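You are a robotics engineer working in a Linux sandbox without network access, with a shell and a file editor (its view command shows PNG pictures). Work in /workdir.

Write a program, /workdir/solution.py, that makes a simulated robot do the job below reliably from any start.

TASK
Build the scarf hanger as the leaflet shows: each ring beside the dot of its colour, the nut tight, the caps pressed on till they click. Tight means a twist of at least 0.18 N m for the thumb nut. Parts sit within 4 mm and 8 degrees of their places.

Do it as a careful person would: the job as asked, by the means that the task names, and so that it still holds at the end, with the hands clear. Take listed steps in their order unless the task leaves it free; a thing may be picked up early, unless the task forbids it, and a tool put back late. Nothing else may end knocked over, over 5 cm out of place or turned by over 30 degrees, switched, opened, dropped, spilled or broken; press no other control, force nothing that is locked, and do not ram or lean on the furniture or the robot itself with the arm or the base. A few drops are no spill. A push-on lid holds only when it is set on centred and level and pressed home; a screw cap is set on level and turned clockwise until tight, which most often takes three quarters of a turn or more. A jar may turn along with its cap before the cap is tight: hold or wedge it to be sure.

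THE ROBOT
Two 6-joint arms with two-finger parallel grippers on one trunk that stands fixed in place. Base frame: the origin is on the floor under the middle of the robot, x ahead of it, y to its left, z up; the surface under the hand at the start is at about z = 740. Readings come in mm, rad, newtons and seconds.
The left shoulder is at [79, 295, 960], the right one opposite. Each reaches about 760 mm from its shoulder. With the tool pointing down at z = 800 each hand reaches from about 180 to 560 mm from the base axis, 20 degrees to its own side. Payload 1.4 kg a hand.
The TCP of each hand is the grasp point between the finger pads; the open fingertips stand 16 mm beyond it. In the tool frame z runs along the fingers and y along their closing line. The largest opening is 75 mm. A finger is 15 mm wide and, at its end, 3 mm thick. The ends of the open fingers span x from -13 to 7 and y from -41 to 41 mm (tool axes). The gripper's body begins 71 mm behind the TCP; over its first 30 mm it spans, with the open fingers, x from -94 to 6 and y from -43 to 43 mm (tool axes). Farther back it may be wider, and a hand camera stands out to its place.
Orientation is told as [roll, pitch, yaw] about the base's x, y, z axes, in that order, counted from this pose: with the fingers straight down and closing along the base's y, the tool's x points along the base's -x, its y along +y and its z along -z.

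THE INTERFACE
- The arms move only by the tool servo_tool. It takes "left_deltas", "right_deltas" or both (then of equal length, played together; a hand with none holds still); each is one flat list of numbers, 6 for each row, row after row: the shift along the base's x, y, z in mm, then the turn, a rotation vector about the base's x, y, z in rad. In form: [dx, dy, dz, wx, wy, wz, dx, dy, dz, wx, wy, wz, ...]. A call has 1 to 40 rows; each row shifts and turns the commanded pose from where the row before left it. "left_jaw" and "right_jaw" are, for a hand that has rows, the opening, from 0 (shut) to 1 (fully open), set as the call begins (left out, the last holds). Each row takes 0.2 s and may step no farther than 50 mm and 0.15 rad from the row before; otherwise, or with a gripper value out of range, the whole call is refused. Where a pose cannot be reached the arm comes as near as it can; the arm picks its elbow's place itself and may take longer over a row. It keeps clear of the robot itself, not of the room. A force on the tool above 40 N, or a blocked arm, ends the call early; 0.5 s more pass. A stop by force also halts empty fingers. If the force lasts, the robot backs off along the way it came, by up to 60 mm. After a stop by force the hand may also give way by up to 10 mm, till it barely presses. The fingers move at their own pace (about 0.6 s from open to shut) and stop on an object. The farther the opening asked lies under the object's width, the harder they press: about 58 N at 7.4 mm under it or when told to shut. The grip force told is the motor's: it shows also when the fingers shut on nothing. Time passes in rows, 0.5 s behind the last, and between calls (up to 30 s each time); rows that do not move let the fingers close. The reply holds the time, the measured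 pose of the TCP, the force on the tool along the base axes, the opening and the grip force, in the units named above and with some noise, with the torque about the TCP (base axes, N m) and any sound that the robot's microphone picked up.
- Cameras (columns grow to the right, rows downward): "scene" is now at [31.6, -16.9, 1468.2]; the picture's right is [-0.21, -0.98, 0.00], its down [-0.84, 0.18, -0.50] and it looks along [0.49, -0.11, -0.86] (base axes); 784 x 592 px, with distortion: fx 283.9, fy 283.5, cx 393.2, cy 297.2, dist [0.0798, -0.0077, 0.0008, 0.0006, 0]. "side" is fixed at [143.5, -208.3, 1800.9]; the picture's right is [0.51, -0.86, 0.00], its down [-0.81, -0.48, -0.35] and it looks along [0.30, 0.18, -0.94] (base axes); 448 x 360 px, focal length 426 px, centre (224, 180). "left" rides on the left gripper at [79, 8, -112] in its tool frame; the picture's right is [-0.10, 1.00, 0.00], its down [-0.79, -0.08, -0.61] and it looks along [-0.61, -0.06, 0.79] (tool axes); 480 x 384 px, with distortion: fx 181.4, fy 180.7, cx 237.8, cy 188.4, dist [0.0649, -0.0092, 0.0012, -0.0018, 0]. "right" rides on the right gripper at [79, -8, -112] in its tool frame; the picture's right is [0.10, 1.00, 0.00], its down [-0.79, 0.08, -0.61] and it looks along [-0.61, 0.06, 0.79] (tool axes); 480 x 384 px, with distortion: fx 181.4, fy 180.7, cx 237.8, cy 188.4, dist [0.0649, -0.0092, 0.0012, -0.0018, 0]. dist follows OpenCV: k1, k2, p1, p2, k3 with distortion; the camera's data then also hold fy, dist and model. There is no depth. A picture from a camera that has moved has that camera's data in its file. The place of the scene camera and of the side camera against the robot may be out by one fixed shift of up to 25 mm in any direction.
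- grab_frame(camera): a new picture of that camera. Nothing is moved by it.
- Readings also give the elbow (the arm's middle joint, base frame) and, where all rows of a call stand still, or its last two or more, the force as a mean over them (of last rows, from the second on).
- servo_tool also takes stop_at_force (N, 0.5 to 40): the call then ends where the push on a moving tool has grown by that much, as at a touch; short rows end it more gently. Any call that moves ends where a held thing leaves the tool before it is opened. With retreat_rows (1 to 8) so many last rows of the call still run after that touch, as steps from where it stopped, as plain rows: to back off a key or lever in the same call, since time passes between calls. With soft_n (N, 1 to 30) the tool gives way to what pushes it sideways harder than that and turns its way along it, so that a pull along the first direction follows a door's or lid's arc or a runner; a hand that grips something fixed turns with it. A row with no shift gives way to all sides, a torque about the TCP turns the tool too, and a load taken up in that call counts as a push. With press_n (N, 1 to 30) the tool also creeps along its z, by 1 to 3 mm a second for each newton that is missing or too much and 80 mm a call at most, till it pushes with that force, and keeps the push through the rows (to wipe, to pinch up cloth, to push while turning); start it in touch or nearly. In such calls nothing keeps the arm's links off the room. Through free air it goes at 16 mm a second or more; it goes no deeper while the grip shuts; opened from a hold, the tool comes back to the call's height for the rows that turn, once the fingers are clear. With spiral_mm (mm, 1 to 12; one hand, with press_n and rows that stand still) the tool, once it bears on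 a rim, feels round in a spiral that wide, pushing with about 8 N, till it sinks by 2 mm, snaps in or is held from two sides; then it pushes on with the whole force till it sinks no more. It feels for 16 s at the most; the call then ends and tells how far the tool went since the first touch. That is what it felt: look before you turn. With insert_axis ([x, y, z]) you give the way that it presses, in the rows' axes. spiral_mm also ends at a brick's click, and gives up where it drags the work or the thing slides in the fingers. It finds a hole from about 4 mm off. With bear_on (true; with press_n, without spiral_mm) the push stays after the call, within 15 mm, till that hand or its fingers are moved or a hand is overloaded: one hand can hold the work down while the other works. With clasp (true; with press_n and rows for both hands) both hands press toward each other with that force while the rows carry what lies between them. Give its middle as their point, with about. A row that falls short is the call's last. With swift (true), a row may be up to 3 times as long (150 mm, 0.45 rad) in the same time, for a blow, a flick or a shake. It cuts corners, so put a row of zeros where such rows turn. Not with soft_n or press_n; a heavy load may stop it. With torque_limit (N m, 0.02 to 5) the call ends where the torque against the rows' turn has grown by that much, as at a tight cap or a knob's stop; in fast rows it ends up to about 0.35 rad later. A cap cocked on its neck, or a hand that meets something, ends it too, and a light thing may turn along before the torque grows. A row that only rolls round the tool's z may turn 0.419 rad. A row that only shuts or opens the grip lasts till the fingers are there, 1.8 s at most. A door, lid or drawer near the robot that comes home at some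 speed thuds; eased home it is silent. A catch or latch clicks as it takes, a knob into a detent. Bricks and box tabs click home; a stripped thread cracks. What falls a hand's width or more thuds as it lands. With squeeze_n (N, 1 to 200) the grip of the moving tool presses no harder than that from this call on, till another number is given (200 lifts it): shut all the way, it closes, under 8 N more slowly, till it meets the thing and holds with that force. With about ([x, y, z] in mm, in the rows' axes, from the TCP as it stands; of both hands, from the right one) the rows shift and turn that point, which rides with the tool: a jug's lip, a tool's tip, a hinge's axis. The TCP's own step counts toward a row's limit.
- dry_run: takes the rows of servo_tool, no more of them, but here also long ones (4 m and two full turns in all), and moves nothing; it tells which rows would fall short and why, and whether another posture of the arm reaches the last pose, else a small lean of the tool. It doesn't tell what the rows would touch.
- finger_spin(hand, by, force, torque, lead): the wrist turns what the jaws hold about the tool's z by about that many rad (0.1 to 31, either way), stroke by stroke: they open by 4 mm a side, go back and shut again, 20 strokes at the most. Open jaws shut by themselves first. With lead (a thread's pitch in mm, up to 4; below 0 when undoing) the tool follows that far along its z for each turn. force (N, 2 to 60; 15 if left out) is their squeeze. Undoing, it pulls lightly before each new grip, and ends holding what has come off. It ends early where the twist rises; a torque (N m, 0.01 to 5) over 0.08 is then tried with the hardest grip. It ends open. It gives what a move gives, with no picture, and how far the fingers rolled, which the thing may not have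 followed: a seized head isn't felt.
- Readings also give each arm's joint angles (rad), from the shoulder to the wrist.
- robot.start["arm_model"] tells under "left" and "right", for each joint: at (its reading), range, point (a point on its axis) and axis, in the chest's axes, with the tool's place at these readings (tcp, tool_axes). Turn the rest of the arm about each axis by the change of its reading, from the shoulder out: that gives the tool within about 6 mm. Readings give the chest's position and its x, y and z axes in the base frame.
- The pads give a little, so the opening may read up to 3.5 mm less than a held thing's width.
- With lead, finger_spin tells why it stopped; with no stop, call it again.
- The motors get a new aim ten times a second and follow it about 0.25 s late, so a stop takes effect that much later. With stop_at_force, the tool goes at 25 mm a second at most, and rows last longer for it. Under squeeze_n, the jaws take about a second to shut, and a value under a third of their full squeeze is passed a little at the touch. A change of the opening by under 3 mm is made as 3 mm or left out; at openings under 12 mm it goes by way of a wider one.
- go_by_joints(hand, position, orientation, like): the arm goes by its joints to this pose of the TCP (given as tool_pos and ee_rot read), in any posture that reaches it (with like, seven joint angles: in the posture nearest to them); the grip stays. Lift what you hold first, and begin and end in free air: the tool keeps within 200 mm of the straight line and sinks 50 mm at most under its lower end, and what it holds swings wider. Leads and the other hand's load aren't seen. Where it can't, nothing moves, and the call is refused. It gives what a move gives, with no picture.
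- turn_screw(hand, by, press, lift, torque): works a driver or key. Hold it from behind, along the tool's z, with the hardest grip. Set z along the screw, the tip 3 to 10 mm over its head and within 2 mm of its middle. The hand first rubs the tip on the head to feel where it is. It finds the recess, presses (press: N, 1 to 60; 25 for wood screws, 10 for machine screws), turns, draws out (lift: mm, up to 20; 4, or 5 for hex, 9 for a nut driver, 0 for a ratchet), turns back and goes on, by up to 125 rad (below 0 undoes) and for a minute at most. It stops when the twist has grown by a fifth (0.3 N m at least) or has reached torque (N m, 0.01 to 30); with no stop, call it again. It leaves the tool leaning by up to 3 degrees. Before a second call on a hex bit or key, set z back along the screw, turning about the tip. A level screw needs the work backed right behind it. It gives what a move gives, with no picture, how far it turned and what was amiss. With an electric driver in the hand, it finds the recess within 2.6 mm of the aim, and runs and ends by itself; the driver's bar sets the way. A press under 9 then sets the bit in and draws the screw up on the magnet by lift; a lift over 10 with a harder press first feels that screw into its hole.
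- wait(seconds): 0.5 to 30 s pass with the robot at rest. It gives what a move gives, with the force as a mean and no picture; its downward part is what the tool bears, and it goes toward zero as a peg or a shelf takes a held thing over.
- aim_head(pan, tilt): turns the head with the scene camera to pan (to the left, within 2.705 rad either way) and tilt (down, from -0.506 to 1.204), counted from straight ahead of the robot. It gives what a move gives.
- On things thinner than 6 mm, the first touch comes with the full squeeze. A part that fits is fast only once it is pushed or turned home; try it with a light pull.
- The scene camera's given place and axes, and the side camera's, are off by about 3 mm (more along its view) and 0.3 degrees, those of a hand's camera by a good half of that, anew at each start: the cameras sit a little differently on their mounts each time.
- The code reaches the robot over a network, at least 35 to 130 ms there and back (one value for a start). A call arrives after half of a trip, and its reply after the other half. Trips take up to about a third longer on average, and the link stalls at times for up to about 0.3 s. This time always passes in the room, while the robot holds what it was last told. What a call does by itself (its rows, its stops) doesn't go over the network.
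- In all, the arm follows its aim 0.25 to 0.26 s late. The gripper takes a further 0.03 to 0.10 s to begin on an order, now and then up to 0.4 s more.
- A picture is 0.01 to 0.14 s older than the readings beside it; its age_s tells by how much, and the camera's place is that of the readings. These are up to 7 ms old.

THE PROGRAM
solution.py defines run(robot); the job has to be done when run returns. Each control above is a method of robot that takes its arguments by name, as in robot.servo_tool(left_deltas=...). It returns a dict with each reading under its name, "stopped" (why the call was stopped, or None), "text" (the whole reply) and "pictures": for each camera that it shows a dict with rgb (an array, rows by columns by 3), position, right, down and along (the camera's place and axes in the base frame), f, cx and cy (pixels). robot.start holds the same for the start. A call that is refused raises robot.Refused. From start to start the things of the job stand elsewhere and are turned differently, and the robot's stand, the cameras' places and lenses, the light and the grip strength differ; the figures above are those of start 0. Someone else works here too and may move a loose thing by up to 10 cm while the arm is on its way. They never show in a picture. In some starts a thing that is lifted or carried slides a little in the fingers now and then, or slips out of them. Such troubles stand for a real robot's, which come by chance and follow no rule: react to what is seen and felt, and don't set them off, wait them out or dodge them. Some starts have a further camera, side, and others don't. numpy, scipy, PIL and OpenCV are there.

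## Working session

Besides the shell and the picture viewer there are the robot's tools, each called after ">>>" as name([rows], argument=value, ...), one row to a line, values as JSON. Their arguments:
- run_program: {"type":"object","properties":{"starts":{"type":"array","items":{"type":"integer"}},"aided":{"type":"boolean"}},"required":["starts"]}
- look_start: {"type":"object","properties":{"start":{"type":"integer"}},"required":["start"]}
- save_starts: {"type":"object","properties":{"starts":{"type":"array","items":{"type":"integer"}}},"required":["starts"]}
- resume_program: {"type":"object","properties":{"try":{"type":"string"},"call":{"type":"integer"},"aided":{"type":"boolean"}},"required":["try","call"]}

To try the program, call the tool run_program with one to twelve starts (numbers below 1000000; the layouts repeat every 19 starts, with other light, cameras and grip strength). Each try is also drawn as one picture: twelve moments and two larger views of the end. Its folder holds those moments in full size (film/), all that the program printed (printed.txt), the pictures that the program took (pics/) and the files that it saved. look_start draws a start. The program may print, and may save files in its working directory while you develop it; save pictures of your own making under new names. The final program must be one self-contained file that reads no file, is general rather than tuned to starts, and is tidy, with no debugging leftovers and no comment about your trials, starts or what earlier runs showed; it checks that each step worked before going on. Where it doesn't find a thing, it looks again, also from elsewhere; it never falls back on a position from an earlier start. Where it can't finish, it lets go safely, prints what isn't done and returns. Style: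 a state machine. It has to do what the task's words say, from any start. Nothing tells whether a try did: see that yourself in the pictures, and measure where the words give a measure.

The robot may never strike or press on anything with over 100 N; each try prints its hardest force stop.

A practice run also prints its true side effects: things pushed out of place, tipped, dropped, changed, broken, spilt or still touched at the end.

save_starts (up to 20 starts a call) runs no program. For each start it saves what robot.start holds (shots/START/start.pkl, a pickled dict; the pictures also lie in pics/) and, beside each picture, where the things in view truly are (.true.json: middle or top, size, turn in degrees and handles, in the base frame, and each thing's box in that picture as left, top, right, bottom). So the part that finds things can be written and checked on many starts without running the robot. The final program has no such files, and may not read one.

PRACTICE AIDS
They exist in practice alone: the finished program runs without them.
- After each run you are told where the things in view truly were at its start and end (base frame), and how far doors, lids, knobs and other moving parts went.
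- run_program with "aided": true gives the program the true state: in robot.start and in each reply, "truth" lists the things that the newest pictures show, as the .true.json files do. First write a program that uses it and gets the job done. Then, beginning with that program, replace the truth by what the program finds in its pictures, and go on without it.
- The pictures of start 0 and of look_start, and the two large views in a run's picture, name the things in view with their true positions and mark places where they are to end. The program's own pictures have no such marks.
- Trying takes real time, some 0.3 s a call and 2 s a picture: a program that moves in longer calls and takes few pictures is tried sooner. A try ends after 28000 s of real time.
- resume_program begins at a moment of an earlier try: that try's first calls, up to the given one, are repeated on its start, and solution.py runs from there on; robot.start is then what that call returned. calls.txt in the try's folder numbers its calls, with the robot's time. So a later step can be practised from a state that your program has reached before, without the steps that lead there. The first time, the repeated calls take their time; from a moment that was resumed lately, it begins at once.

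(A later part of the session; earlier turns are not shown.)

```bash
cd /workdir && cat src/c_things.py src/d_arm.py
```

```text
# ---------------------------------------------------------------- the things

# The bar's frame: x along it, y toward the hook. A part's frame stands under its hole.
BAR_TOP, TAB_FOOT, PEG_TOP, STUD_TOP = 11.0, 7.4, 19.1, 30.6
PEG_XS, PEG_Y, STUD_Y = (-156.0, -78.0, 0.0, 78.0, 156.0), -25.3, 18.25
DOT_SHIFT, DOT_Y, DOT_RADIUS = 19.5, -24.35, 7.3
RING_MIDDLE, RING_OUT, RING_IN = np.array([0.0, -43.4]), 28.8, 23.0
BOW_MIDDLE, BOW_OUT, BOW_IN = np.array([0.0, 68.0]), 28.6, 20.8
DISC_TOP = 9.0
LEAFLET_WIDTH, LEAFLET_HEIGHT, LEAFLET_DEPTH, LEAFLET_LEAN = 420.0, 305.0, 115.0, 0.227
TABLE_DEPTH = 395.0

DARKER, LIGHTER = -np.ones(3) / 3, np.ones(3) / 3
# A hue is log(red / green) and log(blue / green), against the table.
COLOURS = {"pink": (0.36, 0.21), "orange": (0.43, -0.51), "green": (-0.42, -0.35), "blue": (-0.33, 0.47),
           "purple": (0.25, 0.58)}
WOOD, BROWN, BRASS = (0.12, -0.21), (0.35, -0.24), (0.19, -0.87)


def tint_of(hue, ground=(0, 0)):
    """The weights that are blind to a hue in light and shade alike, and fall with the ground's colour."""
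    tint = np.linalg.pinv(np.exp([[hue[0], 0, hue[1]], [ground[0], 0, ground[1]]])) @ [0, -1]
    return tint / norm(tint)


def disc_points(centre, radius, count=16):
    return arc(centre, radius, count, mark(0), LIGHTER)[:, :2]


def box_points(x0, x1, y0, y1):
    return np.array([[x0, y0], [x1, y0], [x1, y1], [x0, y1]], float)


class Kind:
    """What is known of a kind of thing: its rim, the marks on it, the convex pieces that it covers,
    and its colour as (hue, how much lighter than its surroundings)."""

    def __init__(self, name, height, rim, marks, pieces, hue=None, light=0.0, is_round=False):
        self.name, self.height, self.rim, self.pieces = name, height, np.vstack(rim), pieces
        self.outline = np.vstack([self.rim] + marks)
        self.hue, self.light, self.is_round = hue, light, is_round
        self.middle = np.r_[(self.rim[:, :2].min(0) + self.rim[:, :2].max(0)) / 2, 0]


def hole(radius, z, tint):
    return arc((0, 0), radius, 24, mark(z), tint, hollow=True)


def make_ring(colour):
    hue, tint = COLOURS[colour], tint_of(COLOURS[colour])
    wall, tab = (0, 11, 3.8, 1.1), (TAB_FOOT, 11, 0, 0)
    rim = [arc(RING_MIDDLE, RING_OUT, 44, wall, tint, (120, 420)),
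           arc(RING_MIDDLE, RING_IN, 36, wall, tint, (120, 420), hollow=True),
           line((9, -13), (9, 9), 8, tab, tint), line((8, 10), (-8, 10), 6, tab, tint),
           line((-9, 9), (-9, -13), 8, tab, tint)]
    pieces = [disc_points(RING_MIDDLE, RING_OUT), box_points(-9, 9, -16, 10)]
    return Kind(colour + " ring", 11.0, rim, [hole(3.17, 11, -tint_of((0, 0), hue))], pieces, hue)


def make_hook():
    wall, tab = (0, 11, 2.8, 1.5), (TAB_FOOT, 11, 0, 0)
    rim = [arc(BOW_MIDDLE, BOW_OUT, 44, wall, DARKER, (-25, 185)),
           arc(BOW_MIDDLE, BOW_IN, 32, wall, DARKER, (-25, 185), hollow=True),
           line((8.9, 38.1), (19.9, 48.1), 6, wall, DARKER), line((14.7, 53.9), (3.7, 43.9), 6, wall, DARKER),
           line((9, -9), (9, 27), 12, tab, DARKER), line((-8, -10.2), (8, -10.2), 6, tab, DARKER),
           line((-9, 27), (-9, -9), 12, tab, DARKER)]
    pieces = [disc_points(BOW_MIDDLE, BOW_OUT), box_points(-9, 9, -10, 44)]
    return Kind("hook", 11.0, rim, [hole(3.17, 11, 2 * LIGHTER)], pieces, light=-0.7)


def make_bar():
    top, wood = mark(BAR_TOP), (0.5, 0.3, -0.1)
    stretches = ((-190, -168), (-144, -90), (-66, -12), (12, 66), (90, 144), (168, 190))
    rim = [line((a, -37.5), (b, -37.5), (b - a) // 6, top, wood) for a, b in stretches]
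    rim += [line((200, -29), (200, -14), 5, top, wood), line((-200, -14), (-200, -29), 5, top, wood),
            line((188, -2.4), (37, 34.6), 24, top, wood), line((-37, 34.6), (-188, -2.4), 24, top, wood),
            line((21, 37.5), (12, 37.5), 2, top, wood), line((-12, 37.5), (-21, 37.5), 2, top, wood)]
    marks = []
    for x, mouth, end in [(x, -37.5, -13.75) for x in PEG_XS] + [(0, 37.5, 5.0)]:
        s = np.sign(end - mouth)
        marks += [line((x - 9.7 * s, mouth + 2 * s), (x - 9.7 * s, end - 2 * s), 5, top, LIGHTER),
                  line((x - 7.7 * s, end), (x + 7.7 * s, end), 4, top, LIGHTER),
                  line((x + 9.7 * s, end - 2 * s), (x + 9.7 * s, mouth + 2 * s), 5, top, LIGHTER)]
    body = np.array([[-200, -37.5], [200, -37.5], [200, -5.4], [25, 37.5], [-25, 37.5], [-200, -5.4]])
    return Kind("bar", BAR_TOP, rim, marks, [body], WOOD)


def make_leaflet_face():
    w, h = LEAFLET_WIDTH / 2, LEAFLET_HEIGHT
    return np.vstack([line((-w, 0), (w, 0), 30, mark(0), LIGHTER), line((w, 0), (w, h), 16, mark(0), LIGHTER),
                      line((w, h), (-w, h), 16, mark(0), LIGHTER), line((-w, h), (-w, 0), 16, mark(0), LIGHTER)])


BAR, HOOK = make_bar(), make_hook()
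RINGS = {colour: make_ring(colour) for colour in COLOURS}
DISC = Kind("clamp disc", DISC_TOP, [arc((0, 0), 18.0, 40, (0, DISC_TOP, 1.7, 3.0), tint_of(BROWN))],
            [hole(3.1, DISC_TOP, (0.7, 0, 0))], [disc_points((0, 0), 18)], BROWN, is_round=True)
NUT = Kind("thumb nut", 12.6, [arc((0, 0), 13.5, 40, (2.1, 12.6, 1.6, 0.1), tint_of(BRASS))],
           [hole(2.8, 12.6, (0.4, 0.3, 0))], [disc_points((0, 0), 14)], BRASS, is_round=True)
CAP = Kind("cap", 13.5, [arc((0, 0), 8.6, 32, (10.0, 13.5, 0.4, 4.5), (-0.2, 0.0, 1.0))],
           [], [disc_points((0, 0), 8.6)], light=0.3, is_round=True)
LEAFLET_FACE = make_leaflet_face()
LEAFLET_UPRIGHT = pose(turn(0, np.pi / 2 - LEAFLET_LEAN), (0, 0, 0))


def dot_outline(peg, colour):
    return arc((PEG_XS[peg] + DOT_SHIFT, DOT_Y), DOT_RADIUS, 20, mark(BAR_TOP), tint_of(COLOURS[colour], WOOD))


# ---------------------------------------------------------------- finding things

def log_colours(rgb):
    """Hue as log(red / green) and log(blue / green), and log lightness."""
    r, g, b = np.moveaxis(np.log(np.maximum(rgb, 0) + 0.03), -1, 0)
    return np.stack([r - g, b - g], -1), np.log(np.maximum(rgb.mean(-1), 0) + 0.03)


def hue_likeness(hues, wanted):
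    ratio = (hues[..., 0] + 1j * hues[..., 1]) / complex(*wanted)
    return np.clip(np.abs(ratio) / 0.7, 0, 1) * np.exp(-(np.angle(ratio) / 0.4) ** 2)


class TopView:
    """A part of the table, as a view shows it, redrawn from straight above."""
    STEP = 2.0

    def __init__(self, view, low, high, height=8.0):
        self.low = np.array(low, float)
        x, y = (np.arange(a, b, self.STEP) for a, b in zip(low, high))
        self.places = np.stack(np.meshgrid(x, y, [TABLE + height], indexing="ij"), -1)[:, :, 0]
        pixels = view.project(self.places).astype(np.float32)
        self.valid = view.shows(pixels, border=1)
        smooth = cv2.GaussianBlur(view.rgb, (0, 0), 0.6)
        self.hues, self.light = log_colours(cv2.remap(smooth, pixels[..., 0], pixels[..., 1], cv2.INTER_LINEAR))
        levels = np.clip(np.where(self.valid, self.light, 0) * 60 + 128, 0, 255).astype(np.uint8)
        self.contrast = self.light - (cv2.medianBlur(levels, 25) - 128.0) / 60

    def shows(self, place, radius=14):
        cells = np.round((disc_points(place, radius) - self.low) / self.STEP).astype(int)
        return bool((cells >= 0).all() and (cells < self.valid.shape).all() and self.valid[tuple(cells.T)].all())

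    def likeness(self, kind):
        if kind.hue is not None:
            return hue_likeness(self.hues, kind.hue)
        grey = np.exp(-(norm(self.hues - (-0.04, 0.06), axis=-1) / 0.2) ** 4)
        return np.clip(self.contrast / kind.light, 0, 1) * grey

    def matches(self, kind, count=1, yaws=None):
        """The level poses at which the kind's rim fits best, with their scores."""
        like = np.where(self.valid, self.likeness(kind), np.nan)
        distance = cv2.distanceTransform((~(like > 0.3)).astype(np.uint8), cv2.DIST_L2, 3) * self.STEP
        seeds = distance < np.where(self.valid, 3, 8 if kind.is_round else 25)
        stride = 1 + int(np.sqrt(seeds.sum() / (6000 if kind.is_round else 1500)))
        seeds = np.argwhere(seeds[::stride, ::stride]) * stride
        if yaws is None:
            yaws = np.zeros(1) if kind.is_round else np.radians(np.arange(0, 360, 5))
        rim = kind.rim[::3]
        probes = np.array([rim[:, :2] - 2.8 * rim[:, 2:4], rim[:, :2] + 6.0 * rim[:, 2:4]])
        like = np.pad(like, 110, constant_values=np.nan)
        scores = np.zeros((len(seeds), len(yaws)))
        for k, yaw in enumerate(yaws):
            cells = seeds[:, None, None] + np.round(probes @ turn(2, yaw)[:2, :2].T / self.STEP).astype(int) + 110
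            values = like[cells[..., 0], cells[..., 1]]
            shown = np.maximum(np.isfinite(values).sum(-1), [0.75 * len(rim), 1])
            scores[:, k] = (np.nansum(values, -1) / shown) @ [1, -1]
        found = []
        while len(found) < count and scores.size and scores.max() > 0:
            i, k = np.unravel_index(scores.argmax(), scores.shape)
            found.append((scores[i, k], flat(*(self.low + seeds[i] * self.STEP), yaws[k])))
            scores[norm(seeds - seeds[i], axis=1) * self.STEP < 15] = 0
        return found


def seek_bar(view, outline, expected, spread):
    """Fits the bar where it may lie too far from the expected pose for its edges to lead there."""
    like = hue_likeness(log_colours(cv2.GaussianBlur(view.rgb, (0, 0), 1.0))[0], BAR.hue)
    dots = np.vstack([arc((x + DOT_SHIFT, DOT_Y), DOT_RADIUS, 4, mark(BAR_TOP), LIGHTER, hollow=True) for x in PEG_XS])
    rim, chance = np.vstack([BAR.rim[::2], dots]), np.random.default_rng(0)
    steps = chance.normal(size=(4000, 6))
    for width in (14, 11, 8, 6, 5, 4, 3):
        poses, sides = nudged(expected, steps * spread), []
        for side in (-width, np.where(np.arange(len(rim)) < len(rim) - len(dots), width, 4)[:, None]):
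            pixels = view.project(carry(poses, np.c_[rim[:, :2] + side * rim[:, 2:4], rim[:, 5]]))
            shown = view.shows(pixels)
            u, v = np.moveaxis(np.round(pixels).astype(int) * shown[..., None], -1, 0)
            sides.append((like[v, u] * shown).sum(1) / (shown.sum(1) + 3))
        best = steps[np.argsort(sides[1] - sides[0] + 0.002 * (steps ** 2).sum(1))[:60]]
        steps = np.r_[best, chance.multivariate_normal(best.mean(0), 1.6 * np.cov(best.T), 1500)]
    begin = nudged(expected, best[:10].mean(0) * spread)
    fits = [Fit(view, outline, expected, 2 * spread, (5, 4, 3, 2.5, 1.5, 1.5), begin @ flat(x, 0, 0, 0))
            for x in (0, -8, 8, -16, 16)]
    return max(fits, key=lambda fit: fit.count)


def lying_spread(kind, shift=10.0, height=1.0, tilt=0.005):
    return np.array([shift, shift, height, tilt, tilt, 1e-3 if kind.is_round else shift / 40])


def find_leaflet(view, low, high):
    """The pose of the middle of the leaflet's foot, with y pointing behind it."""
    light = log_colours(cv2.GaussianBlur(view.rgb, (0, 0), 1.0))[1]
    rim = LEAFLET_FACE[::2]
    probes = [carry(LEAFLET_UPRIGHT, np.c_[rim[:, :2] + k * rim[:, 2:4], np.zeros(len(rim))]) for k in (-6, 7)]
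    x, y, yaw = np.meshgrid(np.arange(low[0], high[0], 8), np.arange(low[1], high[1], 8),
                            np.radians(np.arange(-116, -63, 2)))
    poses = flat(x.ravel(), y.ravel(), yaw.ravel())
    scores = []
    for some in np.array_split(poses, 20):
        inside, outside = (np.round(view.project(carry(some, p))).astype(int) for p in probes)
        inside, outside = (light[p[..., 1].clip(0, light.shape[0] - 1), p[..., 0].clip(0, light.shape[1] - 1)]
                           for p in (inside, outside))
        scores.append((np.clip(inside - outside, -0.25, 0.25) + np.clip(inside, -0.5, 0.3)).mean(1))
    best = poses[np.concatenate(scores).argmax()]
    fit = Fit(view, LEAFLET_FACE, best @ LEAFLET_UPRIGHT, [20, 20, 2, 0.02, 0.02, 0.1])
    return levelled(fit.pose @ inv(LEAFLET_UPRIGHT)) if fit.share > 0.4 else None


def find_table(view, bar):
    """The corners of the table's top: it reaches from the bar as far as its colour does."""
    top = TopView(view, bar[:2, 3] - (350, 750), bar[:2, 3] + (150, 750), height=0)
    x, y = top.places[:, 0, 0], top.places[0, :, 1]
    lightness = np.median(top.light[:, np.abs(y - bar[1, 3]) < 280], 1)
    front = x[(lightness < -0.55) & (x < bar[0, 3])].max(initial=x[0]) + 1
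    band = (x > front + 15) & (x < front + 200)
    hues, light = np.median(top.hues[band], 0), np.median(top.light[band], 0)
    other = (norm(hues, axis=1) > 0.1) | (np.abs(light - np.roll(light, 4)) > 0.2) | (np.abs(light) > 0.6)
    right = y[other & (y < bar[1, 3] - 150)].max(initial=y[0])
    left = y[other & (y > bar[1, 3] + 150)].min(initial=y[-1])
    return np.array([front, right]), np.array([front + TABLE_DEPTH, left])


def read_dots(view, bar):
    """The colour of the dot beside each peg."""
    hues = []
    for x in PEG_XS:
        patch = np.c_[disc_points((x + DOT_SHIFT, DOT_Y), 2.5), np.full(16, BAR_TOP)]
        hues.append(np.median(log_colours(view.colours(view.project(carry(bar, patch))))[0], 0))
    likeness = np.array([hue_likeness(np.array(hues), hue) for hue in COLOURS.values()]).T
    pegs, colours = linear_sum_assignment(likeness, maximize=True)
    return [list(COLOURS)[k] for k in colours] if likeness[pegs, colours].min() > 0.15 else None


# ---------------------------------------------------------------- the arms

class Calibration:
    """What lies between an arm's readings and its true pose: joint offsets, a shift of the base,
    sag under its own weight, and the seat of the camera on the hand."""
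    SPREAD = np.r_[[0.012] * 3, [0.04] * 3, [20.0, 20.0, 8.0], [0.004, 0.004, 0.006], [2.0] * 3, [0.004] * 3]
    SAG = np.array([0.005, 0.002, 0.004])

    def __init__(self, hand, mount):
        self.hand, self.mount = hand, mount
        self.values = np.zeros(len(self.SPREAD))
        self.sightings = []

    def true_tool(self, reading):
        joints = inverse(self.hand, reading)
        out = norm(forward(self.hand, joints)[1][..., :2] - ARM_BASE[self.hand][:2], axis=-1)
        levers = (out[..., 3:].mean(-1, keepdims=True) - out[..., :3]) / [300, 200, 50]
        joints = joints + self.values[:6]
        joints[..., 1:4] += (self.values[9:12] + self.SAG) * levers
        T = forward(self.hand, joints)[0]
        T[..., :3, 3] += self.values[6:9]
        return T

    def reading_for(self, tool):
        reading = tool
        for _ in range(6):
            reading = nudged(reading, gap(tool, self.true_tool(reading)))
        return reading

    def camera(self):
        """The camera's pose in the tool's frame."""
        return self.mount @ nudged(np.eye(4), self.values[12:])

    def add(self, reading, view, fit, bar):
        """Learns from a view of the bar, whose pose is known, and of the wide open fingers."""
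        weak = np.diag([1e-4] * 3 + [1.0] * 3 + [Fit.SWELL ** -2])
        doubt = inv(fit.information + weak)[:6, :6] + np.diag([0.3] * 3 + [0.0015] * 3) ** 2
        tool = self.true_tool(reading)
        points = carry(tool, np.vstack([FINGER_EDGE, FINGER_EDGE * MIRROR]))
        normals = np.vstack([FINGER_EDGE_NORMALS, FINGER_EDGE_NORMALS * MIRROR]) @ tool[:3, :3].T
        reach = 2.5 if len(self.sightings) > 1 else 6
        _, offsets, strength, slopes = find_edges(view, points, normals, np.tile(DARKER, (len(points), 1)), reach)
        clear = strength > 0.1
        finger_slopes = slopes @ view.pose[:3, :3] * clear[:, None]
        finger_places = (finger_slopes * carry(inv(view.pose), points)).sum(1) + offsets * clear
        self.sightings.append((reading, inv(view.pose) @ fit.pose, bar, np.linalg.cholesky(inv(doubt)).T,
                               finger_slopes, finger_places))
        return self.solve()

    def solve(self):
        """Fits the values to all sightings, and tells how badly the worst one agrees."""
        readings, seen, bars, weights, finger_slopes, finger_places = map(np.array, zip(*self.sightings))

        def bar_misses():
            return np.einsum("nij,nj->ni", weights, gap(self.true_tool(readings) @ self.camera() @ seen, bars))

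        def misses(scaled):
            self.values = scaled * self.SPREAD
            edge = carry(inv(self.camera()), np.vstack([FINGER_EDGE, FINGER_EDGE * MIRROR]))
            finger_misses = ((finger_slopes * edge).sum(-1) - finger_places).ravel() / 0.5
            return np.r_[bar_misses().ravel(), finger_misses / (1 + finger_misses ** 2) ** 0.3, scaled]

        misses(least_squares(misses, self.values / self.SPREAD, max_nfev=30).x)
        return norm(bar_misses(), axis=1).max()


class Arm:
    """One arm, moved by true poses."""
    ROW, GRAIN = np.array([40.0, 0.14]), np.array([0.1] * 3 + [0.001] * 3)
    RUN_UP = np.array([0.012, 0, 0, 0, 0.014, 0.014])

    def __init__(self, robot, hand):
        self.robot, self.hand = robot, hand
        self.note(robot.start)
        self.command = self.reading
        self.lens = View(robot.start["pictures"][hand])
        self.calibration = Calibration(hand, inv(self.reading) @ self.lens.pose)

    def note(self, reply):
        self.reply = reply
        turned = Rotation.from_euler("xyz", reply[self.hand + "_ee_rot"]).as_matrix()
        self.reading = pose(turned @ TOOL_DOWN, reply[self.hand + "_tool_pos"])
        self.width = reply[self.hand + "_grip_width"]

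    @property
    def tool(self):
        return self.calibration.true_tool(self.reading)

    @property
    def stance(self):
        return stance_of(self.tool)

    def servo(self, commands=(), rest=1, width=None, pace=1.0, **options):
        """Runs through the commanded poses and rests for some rows. Tells why it was stopped, if it was."""
        rows = []
        for command in commands:
            step = gap(command, self.command)
            for left in range(int(np.max([norm(step[:3]), norm(step[3:])] / (pace * self.ROW))) + 1, 0, -1):
                rows.append(np.round(gap(command, self.command) / left / self.GRAIN) * self.GRAIN)
                self.command = nudged(self.command, rows[-1])
        rows += [np.zeros(6)] * rest
        if width is not None:
            options[self.hand + "_jaw"] = float(np.clip(width / WIDE_OPEN, 0, 1))
        for first in range(0, len(rows), 40):
            options[self.hand + "_deltas"] = np.ravel(rows[first:first + 40]).tolist()
            self.note(self.robot.servo_tool(**options))
            if self.reply["stopped"]:
                self.command = self.reading
                break
        return self.reply["stopped"]

    def move(self, tools, **options):
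        """Goes through free air. The joints that gravity does not load have play, so they always arrive
        from the same side."""
        *way, goal = self.calibration.reading_for(np.array(tools))
        run_up = forward(self.hand, inverse(self.hand, goal) + self.RUN_UP)[0]
        if self.servo(way + [run_up] * 3 + [goal], **options):
            raise Trouble(f"the {self.hand} arm was stopped: {self.reply['stopped']}")
        lag = gap(self.command, self.reading)
        note("  lag", lag[:3], np.degrees(lag[3:]))
        if norm(lag[:3]) > 8 or norm(lag[3:]) > 0.035:
            self.command = self.reading

    def shift(self, step, **options):
        """Moves on by a small true step from where the tool is."""
        goal = self.calibration.reading_for(nudged(self.tool, step))
        return self.servo([nudged(self.command, gap(goal, self.reading))], **options)

    def rise(self, height, pace=0.25, **options):
        return self.shift([0, 0, height, 0, 0, 0], pace=pace, **options)

    def approach(self, tool, heights):
        """Sinks toward a pose by stages, making up at each for what friction has held back."""
        self.move([raised(tool, heights[0])])
        for height in heights[1:]:
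            self.shift(gap(raised(tool, height), self.tool) * [0.9, 0.9, 1, 0.5, 0.5, 0.5], pace=0.12)

    def touch_down(self, expected):
        """Sinks until something holds the tool up, about so far below. Tells the tool's height there."""
        self.rise(-expected - 3, pace=0.08, rest=2)
        for _ in range(4):
            before = self.tool[2, 3]
            self.rise(-2, rest=2)
            note("  touch", self.stance[2], self.reply[self.hand + "_mean force"])
            if before - self.tool[2, 3] < 0.7:
                return self.tool[2, 3]
        raise Trouble(f"the {self.hand} hand met nothing below it")

    def rise_to(self, z):
        """Comes up to a height from touching down, when the command lies some way below."""
        for _ in range(6):
            if z - self.tool[2, 3] < 0.6:
                break
            self.rise(max(z - self.tool[2, 3], 1.5) + max(self.reading[2, 3] - self.command[2, 3] - 2, 0))

    def turn_about(self, place, angles, **options):
        """Turns the commanded pose to and fro about the vertical through a place."""
        axis, tool = flat(*place[:2]), self.calibration.true_tool(self.command)
        angles = np.concatenate([np.linspace(a, b, int(abs(b - a) / 0.12) + 2)[1:] for a, b in zip([0, *angles], angles)])
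        return self.servo(self.calibration.reading_for(axis @ flat(0, 0, angles, 0) @ inv(axis) @ tool), **options)

    def masked(self, view, tool, width):
        """The view as if taken from a tool pose, with the hand itself hidden."""
        view.pose = tool @ self.calibration.camera()
        view.hidden[:] = 0
        for finger in fingers(width):
            view.hide(carry(tool, finger[:-1] + (0, 0, 2)), margin=3)
        view.hide(carry(tool, PALM[:36]))
        return view

    def look(self):
        return self.masked(View(self.robot.grab_frame(camera=self.hand)["pictures"][self.hand]), self.tool, self.width)
```

```bash
cd /workdir && cat src/e_bench.py src/f_survey.py src/g_plan.py
```

```text
# ---------------------------------------------------------------- the bench

class Obstacles:
    """The heights above the table that the hands and what they hold must stay over."""
    LOW, STEP = np.array([-200.0, -1100.0]), 2.0

    def __init__(self, heights=None):
        self.heights = np.zeros((650, 1100), np.float32) if heights is None else heights.copy()

    def add(self, corners, height, margin):
        corners = (corners[:, None, :2] + disc_points((0, 0), margin + 1, 8)).reshape(-1, 2)
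        cells = np.round((corners - self.LOW) / self.STEP).astype(np.int32)[:, ::-1]
        mask = cv2.fillConvexPoly(np.zeros(self.heights.shape, np.uint8), cv2.convexHull(cells), 1)
        np.maximum(self.heights, height, out=self.heights, where=mask > 0)

    def add_thing(self, kind, T, margin=2.5):
        for piece in kind.pieces:
            self.add(carry(T, np.c_[piece, np.zeros(len(piece))]), T[2, 3] - TABLE + kind.height + 1.5, margin)

    def clear(self, points):
        """Whether all points of each set are in free air."""
        cells = np.round((points[..., :2] - self.LOW) / self.STEP).astype(int)
        heights = self.heights[cells[..., 0].clip(0, 649), cells[..., 1].clip(0, 1099)]
        return (points[..., 2] - TABLE >= heights).all(-1)

    def allow(self, hand, stances, width, load=np.zeros((0, 3)), room=0.0):
        """Which stances the arm can take without touching anything; load is in the tool's frame."""
        tools = tool_at(stances)
        joints = inverse(hand, tools)
        allowed = joint_room(joints) > room
        ends = forward(hand, joints[allowed])[1]
        spine = np.stack([(ends[:, 1] + 2 * ends[:, 2]) / 3, ends[:, 2], ends[:, 3]], 1)
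        girth = np.array([[45, 0, 0], [30, 35, -10], [30, -35, -10], [0, 45, 0], [0, -45, 0], [0, 0, -45]])
        points = np.concatenate([carry(tools[allowed], np.vstack([*fingers(width), PALM, load])),
                                 (spine[:, :, None] + girth).reshape(len(spine), 18, 3)], 1)
        allowed[allowed] = self.clear(points)
        return allowed


def between(a, b, count):
    return a[..., None, :] + (b - a)[..., None, :] * np.linspace(0, 1, count + 1)[1:, None]


def effort(a, b):
    return norm((b - a) * [1, 1, 1, 150, 200], axis=-1)


class Part:
    """A part that lies loose."""

    def __init__(self, kind, pose):
        self.kind, self.pose = kind, pose

    @property
    def place(self):
        return carry(self.pose, [self.kind.middle])[0, :2]


class Seat:
    """Where a part belongs, in the bar's frame, and how high over that it meets the tip of its pin."""

    def __init__(self, kind, x, y, z, lift):
        self.kind, self.pose, self.lift = kind, flat(x, y, 0, z), lift
        self.filled = self.done = False


def seats_in_order(colours):
    return ([Seat(HOOK, 0, STUD_Y, 0, STUD_TOP - TAB_FOOT), Seat(DISC, 0, STUD_Y, BAR_TOP, STUD_TOP - BAR_TOP),
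             Seat(NUT, 0, STUD_Y, BAR_TOP + DISC_TOP, STUD_TOP - BAR_TOP - DISC_TOP)]
            + [Seat(RINGS[colour], x, PEG_Y, 0, PEG_TOP - TAB_FOOT) for x, colour in zip(PEG_XS, colours)]
            + [Seat(CAP, x, PEG_Y, BAR_TOP, PEG_TOP - BAR_TOP) for x in PEG_XS])


def hide_thing(view, kind, T, margin=3):
    for piece in kind.pieces:
        view.hide(carry(T, np.vstack([np.c_[piece, np.full(len(piece), z)] for z in (0, kind.height)])), margin)


class Bench:
    """Where everything stands, in the frame that the scene camera gives."""

    def __init__(self, bar, colours, low, high, leaflet):
        self.bar, self.colours, self.low, self.high, self.leaflet = bar, colours, low, high, leaflet
        self.bar_outline = np.vstack([BAR.outline] + [dot_outline(*dot) for dot in enumerate(colours)])
        self.parts, self.seats = [], seats_in_order(colours)
        self.fixed = {margin: self.furniture(margin) for margin in (16, 50)}
        x, y = np.meshgrid(np.arange(low[0], high[0], 7), np.arange(low[1], high[1], 7))
        self.bare = np.stack([x.ravel(), y.ravel(), np.full(x.size, TABLE)], -1)

    def furniture(self, margin):
        fixed = Obstacles()
        fixed.add(box_points(self.high[0], 1200, -1200, 1200), 2000, margin)
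        fixed.add(box_points(0, 1200, self.high[1] + 110, 1200), 100, margin)
        fixed.add(box_points(0, 1200, -1200, self.low[1] - 150), 100, margin)
        for rise in np.linspace(0, LEAFLET_HEIGHT, 12):
            slab = box_points(-LEAFLET_WIDTH / 2, LEAFLET_WIDTH / 2, rise * LEAFLET_LEAN, LEAFLET_DEPTH)
            fixed.add(carry(self.leaflet, np.c_[slab, np.zeros(4)]), rise + margin + 10, margin)
        return fixed

    def seated(self):
        return [(seat.kind, self.bar @ seat.pose) for seat in self.seats if seat.filled]

    def things(self, without=None):
        return self.seated() + [(part.kind, part.pose) for part in self.parts if part is not without]

    def obstacles(self, without=None, margin=16):
        obstacles = Obstacles(self.fixed[margin].heights)
        obstacles.add_thing(BAR, self.bar, 1.0)
        for x, y, top in [(x, PEG_Y, PEG_TOP) for x in PEG_XS] + [(0, STUD_Y, STUD_TOP)]:
            obstacles.add(carry(self.bar, [[x, y, 0]]), top + 1.5, 3)
        for kind, T in self.things(without):
            obstacles.add_thing(kind, T)
        return obstacles

    def fit_bar(self, view, held=()):
        """The bar's fit in a view, near its known pose and leaving out what parts cover."""
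        hidden = view.hidden.copy()
        for kind, T in self.things() + list(held):
            hide_thing(view, kind, T, 2)
        fit = best_fit(view, self.bar_outline, self.bar, np.array([3, 3, 1.5, 0.005, 0.005, 0.015]), 6)
        note("bar", fit, view)
        view.hidden = hidden
        return fit

    def hide_leaflet(self, view):
        for low, high in zip(np.linspace(-0.5, 0.5, 5), np.linspace(-0.25, 0.5, 4)):
            x, y = np.meshgrid(np.linspace(low, high, 4) * LEAFLET_WIDTH, np.linspace(0, LEAFLET_HEIGHT, 8))
            view.hide(carry(self.leaflet @ LEAFLET_UPRIGHT, np.c_[x.ravel(), y.ravel(), np.zeros(x.size)]))

    def prepared(self, view):
        self.hide_leaflet(view)
        view.balance(self.bare)
        return view

    def over_table(self, places, margin=0.0):
        return ((places[..., :2] > self.low + margin) & (places[..., :2] < self.high - margin)).all(-1)

    def route(self, hand, obstacles, start, goal, width, load=np.zeros((0, 3))):
        """Stances from start to goal, straight or by way of one or two others. A load stays over the table."""
        def passable(a, b):
            stances = between(*np.broadcast_arrays(a, b), int(effort(a, b).max() / 14) + 2)[..., :-1, :]
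            free = obstacles.allow(hand, stances, width, load, room=-0.03)
            if len(load):
                free &= stances[..., 0] > min(self.low[0] + 15, start[0] - 1, goal[0] - 1)
            return free.all(-1)

        corners = [] if passable(start[None], goal)[0] else None
        chance = np.random.default_rng(0)
        for height in (goal[2], goal[2] + 40, goal[2] + 120):
            if corners is not None:
                break
            ends = np.array([start, goal])
            vias = chance.uniform(ends.min(0) - (180, 80, 0, 0.4, 0.2), ends.max(0) + (20, 80, 0, 0.4, 0.2), (400, 5))
            vias[:, 2] = np.maximum(vias[:, 2], height)
            vias = vias[obstacles.allow(hand, vias, width, load, room=0.05)][:120]
            if not len(vias):
                continue
            firsts, lasts = vias[passable(start, vias)], vias[passable(vias, goal)]
            pairs = np.array([(a, b) for a in firsts for b in lasts]).reshape(-1, 2, 5)
            lengths = effort(start, pairs[:, 0]) + effort(pairs[:, 0], pairs[:, 1]) + effort(pairs[:, 1], goal)
            for some in np.array_split(pairs[np.argsort(lengths)][:400], 10):
                good = some[passable(some[:, 0], some[:, 1])] if len(some) else some
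                if len(good):
                    corners = list(good[0])
                    break
        if corners is None:
            raise Trouble(f"the {hand} hand has no free way")
        stances = []
        for a, b in zip([start] + corners, corners + [goal]):
            stances += list(between(a, b, int(effort(a, b) / 20) + 1))
        return np.array(stances)


# ---------------------------------------------------------------- the survey

def find_bar(view, low, high):
    """The bar's fit in a picture from afar."""
    fits = [seek_bar(view, BAR.outline, T, np.array([10, 10, 10, 0.003, 0.003, 0.04]))
            for _, T in TopView(view, low, high, BAR_TOP).matches(BAR, 3)]
    best = max(fits, key=lambda fit: fit.count, default=None)
    if best is None or best.count < 90:
        raise Trouble("the bar is not in sight")
    return best


def find_parts(bench, view, low, high):
    """Renews the list of loose parts from what a view shows between low and high."""
    for kind, T in [(BAR, bench.bar)] + bench.seated():
        hide_thing(view, kind, T)
    top = TopView(view, np.maximum(low, bench.low - (10, 70)), np.minimum(high, bench.high + (0, 70)))
    wanted, parts = [seat.kind for seat in bench.seats if not seat.filled], []
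    for kind in dict.fromkeys(wanted):
        found = []
        for score, T in top.matches(kind, wanted.count(kind) + 2):
            fit = Fit(view, kind.outline, T, lying_spread(kind, 4), (2.5, 1.5, 1.5))
            note("cand", kind.name, float(score), fit)
            if score > (0.7 if kind is CAP else 0.38):
                found.append((score + fit.share / 2, Part(kind, levelled(fit.pose))))
        found = [part for _, part in sorted(found, key=lambda pair: -pair[0])]
        for part in bench.parts:
            if part.kind is kind and not top.shows(part.place) and all(
                    norm(part.place - other.place) > 12 for other in found):
                found.append(part)
        parts += found[:wanted.count(kind)]
    bench.parts = parts


# ---------------------------------------------------------------- planning

PITCHES = np.radians([0, 8, 16, 24, 32, 40, 47])
GRIP_HEIGHT, LOOK_HEIGHT = 2.0, 30.0


def grasps_round(middle, radius, width, degrees):
    """Grasps as (x, y, tool yaw, width) that close toward the middle of a circle, both ways round."""
    return [(*(middle + radius * np.array([np.cos(a), np.sin(a)])), a + side, width)
            for a in np.radians(degrees) for side in (-np.pi / 2, np.pi / 2)]


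RING_GRASPS = np.array(grasps_round(RING_MIDDLE, 0, 2 * RING_OUT, range(-48, 49, 12))
                       + grasps_round(RING_MIDDLE, (RING_OUT + RING_IN) / 2, RING_OUT - RING_IN, range(-210, 31, 15)))
GRASPS = {HOOK: np.array(grasps_round(BOW_MIDDLE, (BOW_OUT + BOW_IN) / 2, BOW_OUT - BOW_IN, range(-10, 171, 12))),
          **{ring: RING_GRASPS for ring in RINGS.values()},
          **{kind: np.array(grasps_round(np.zeros(2), 0, width, range(0, 180, 12)))
             for kind, width in ((DISC, 36), (NUT, 28), (CAP, 17))}}


def opening(width):
    return np.minimum(width + 18, WIDE_OPEN)


def grasp_stances(poses, grasps, pitches):
    """Stances by pose, grasp and pitch."""
    stances = np.zeros(poses.shape[:-2] + (len(grasps), len(pitches), 5))
    stances[..., :3] = carry(poses, np.c_[grasps[:, :2], np.full(len(grasps), GRIP_HEIGHT - TABLE)])[..., None, :]
    stances[..., 3] = wrapped(yaw_of(poses)[..., None] + grasps[:, 2])[..., None]
    stances[..., 4] = pitches
    return stances


def handling_costs(hand, kind, poses, obstacles):
    """How awkward it is to take or set down a part, by pose, grasp and pitch."""
    grasps = GRASPS[kind]
    stances = grasp_stances(poses, grasps, PITCHES)
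    allowed = np.zeros(stances.shape[:-1], bool)
    for width in set(grasps[:, 3]):
        some = stances[:, grasps[:, 3] == width]
        allowed[:, grasps[:, 3] == width] = obstacles.allow(hand, some, opening(width), room=0.06)
    above = stances[allowed] + (0, 0, LOOK_HEIGHT, 0, 0)
    allowed[allowed] = obstacles.allow(hand, above, 60, room=0.03)
    room = joint_room(inverse(hand, tool_at(stances)))
    return np.where(allowed, (PITCHES / 0.8) ** 2 + np.maximum(0.35 - room, 0), np.inf)


def seating_costs(arm, kind):
    """What it adds, by grasp and pitch, to have to bring a part's hole exactly over its pin."""
    grasps, costs = GRASPS[kind], 3 * (PITCHES / 0.8) ** 2
    if kind.is_round:
        return np.where((PITCHES > 0) & (kind is NUT), 99, costs)
    costs = np.tile(costs, (len(grasps), 1))
    tab = np.c_[box_points(-9, 9, -9, 9), np.full(4, 11)]
    for width in set(grasps[:, 3]):
        view = arm.masked(arm.lens, np.eye(4), width)
        grips = inv(tool_at(grasp_stances(flat(0, 0), grasps[grasps[:, 3] == width], PITCHES))) @ flat(0, 0)
        hidden = 1 - view.shows(view.project(carry(grips, tab)), 12).mean(-1)
        sight = carry(inv(grips), [view.pose[:3, 3]])[..., 0, :]
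        slant = norm(sight[..., :2], axis=-1) / sight[..., 2]
        costs[grasps[:, 3] == width] += 4 * hidden + 0.25 * slant ** 2
    return costs


def footprint(kind, margin):
    """Points that cover a part and a margin round it."""
    corners = np.vstack([piece[::2] if len(piece) > 8 else piece for piece in kind.pieces])
    corners = np.vstack([corners, kind.middle[:2], (0, 0)])
    points = (corners[:, None] + np.vstack([disc_points((0, 0), margin, 6), (0, 0)])).reshape(-1, 2)
    return np.c_[points, np.zeros(len(points))]


def free_spots(bench, kind, obstacles, count):
    """Some poses in which a part may be laid on the table."""
    chance = np.random.default_rng(0)
    places = chance.uniform(np.r_[bench.low, -np.pi], np.r_[bench.high, np.pi], (6000, 3))
    reach = np.sort([norm(places[:, :2] - ARM_BASE[hand][:2], axis=1) for hand in HANDS], 0)
    places = places[np.argsort(np.maximum(reach[1], 560) + chance.exponential(150, len(places)) + 999 * (reach[0] > 540))]
    poses = flat(places[:, 0], places[:, 1], places[:, 2] * (not kind.is_round))
    points = carry(poses, footprint(kind, 9))
    return poses[obstacles.clear(points + UP) & bench.over_table(points, 6).all(-1)][:count]


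class Hop:
    """One carry of a part: by which arm and grasp, and to where."""

    def __init__(self, part, arm, grasp, pitch, goal, end_grasp, is_last, cost):
        self.part, self.arm, self.grasp, self.pitch, self.goal = part, arm, grasp, pitch, goal
        self.end_grasp, self.is_last, self.cost = end_grasp, is_last, cost


def plan_hop(bench, arms, part, goals, seating):
    """The first carry of the easiest chain that takes a part to one of the goals, by way of up to two
    spots on the table where it changes hands or grasp."""
    kind, obstacles = part.kind, bench.obstacles(part)
    for spot_count in (0, 160, 400):
        poses = np.concatenate([[part.pose], goals, free_spots(bench, kind, obstacles, spot_count)])
        ends, spots = slice(1, 1 + len(goals)), slice(1 + len(goals), None)
        costs = np.stack([handling_costs(arm.hand, kind, poses, obstacles) for arm in arms], 1)
        for k, arm in enumerate(arms):
            costs[ends, k] += seating_costs(arm, kind) * seating
        # A round part need not be set down with the yaw that it was taken with.
        links = costs.min(2, keepdims=True) if kind.is_round else costs
        links = links.reshape(len(poses), -1).astype(np.float32)
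        to_go = np.full(len(poses), np.inf)
        to_go[ends] = 0
        for _ in range(2):
            to_go[spots] = 1 + (links[spots] + (links + to_go[:, None]).min(0)).min(1)
        totals = 1 + links[0] + links + to_go[:, None]
        if totals.min() < (2.2 if spot_count == 0 else 5):
            break
    if not np.isfinite(totals.min()):
        raise Trouble(f"no way to bring the {kind.name} to its place")
    node, link = np.unravel_index(totals.argmin(), totals.shape)
    k, first, pitch = np.unravel_index(link, (len(arms), links.shape[1] // len(arms) // len(PITCHES), len(PITCHES)))
    last = first
    if kind.is_round:
        yaws = GRASPS[kind][:, 2]
        twist = np.abs(wrapped(yaws + yaw_of(poses[node]) - (yaws + yaw_of(poses[0]))[:, None]))
        both = costs[0, k, :, pitch, None] + costs[node, k, :, pitch] + 0.02 * twist
        first, last = np.unravel_index(both.argmin(), both.shape)
    return Hop(part, arms[k], GRASPS[kind][first], PITCHES[pitch], poses[node], GRASPS[kind][last], node <= len(goals), totals.min())


SPIN_RADIUS, NUT_GRIP_HEIGHT = 116.0, BAR_TOP + DISC_TOP + 3


def longest_stroke(hand, stud, obstacles):
    """The widest range of yaws through which a hand can turn over the stud."""
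    yaws = np.arange(-3.1, 3.1, 0.1)
    stances = np.stack(np.broadcast_arrays(*stud[:2], NUT_GRIP_HEIGHT, yaws, 0.0), -1)
    free = obstacles.allow(hand, stances, 42, room=0.1) & obstacles.allow(hand, at_height(stances, 50), 42, room=0.03)
    runs = np.flatnonzero(np.diff(np.r_[0, free, 0])).reshape(-1, 2)
    first, end = max(runs, key=np.diff, default=(0, 1))
    return yaws[first], yaws[end - 1]


def steadying_stance(hand, bar, obstacles):
    """Where a hand can best hold the bar down, clear of the hand that turns the nut."""
    obstacles = Obstacles(obstacles.heights)
    obstacles.add(disc_points(carry(bar, [[0, STUD_Y, 0]])[0, :2], SPIN_RADIUS), 2000, 16)
    spots = [(x, -20, yaw, 0) for x in (-184, 184) for yaw in np.radians(range(0, 360, 15))]
    stances = at_height(grasp_stances(bar, np.array(spots), PITCHES).reshape(-1, 5), BAR_TOP + 4)
    stances = stances[obstacles.allow(hand, stances, 0, room=0.1)
                      & obstacles.allow(hand, at_height(stances, 40), 0, room=0.03)]
    if not len(stances):
        return None
    nearest = norm(carry(tool_at(stances), PALM)[..., :2] - carry(bar, [[0, STUD_Y, 0]])[0, :2], axis=-1).min(-1)
    room = joint_room(inverse(hand, tool_at(stances)))
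    return stances[np.argmin(stances[:, 4] + 2 * np.maximum(0.4 - room, 0) + np.maximum(165 - nearest, 0) / 30)]
```

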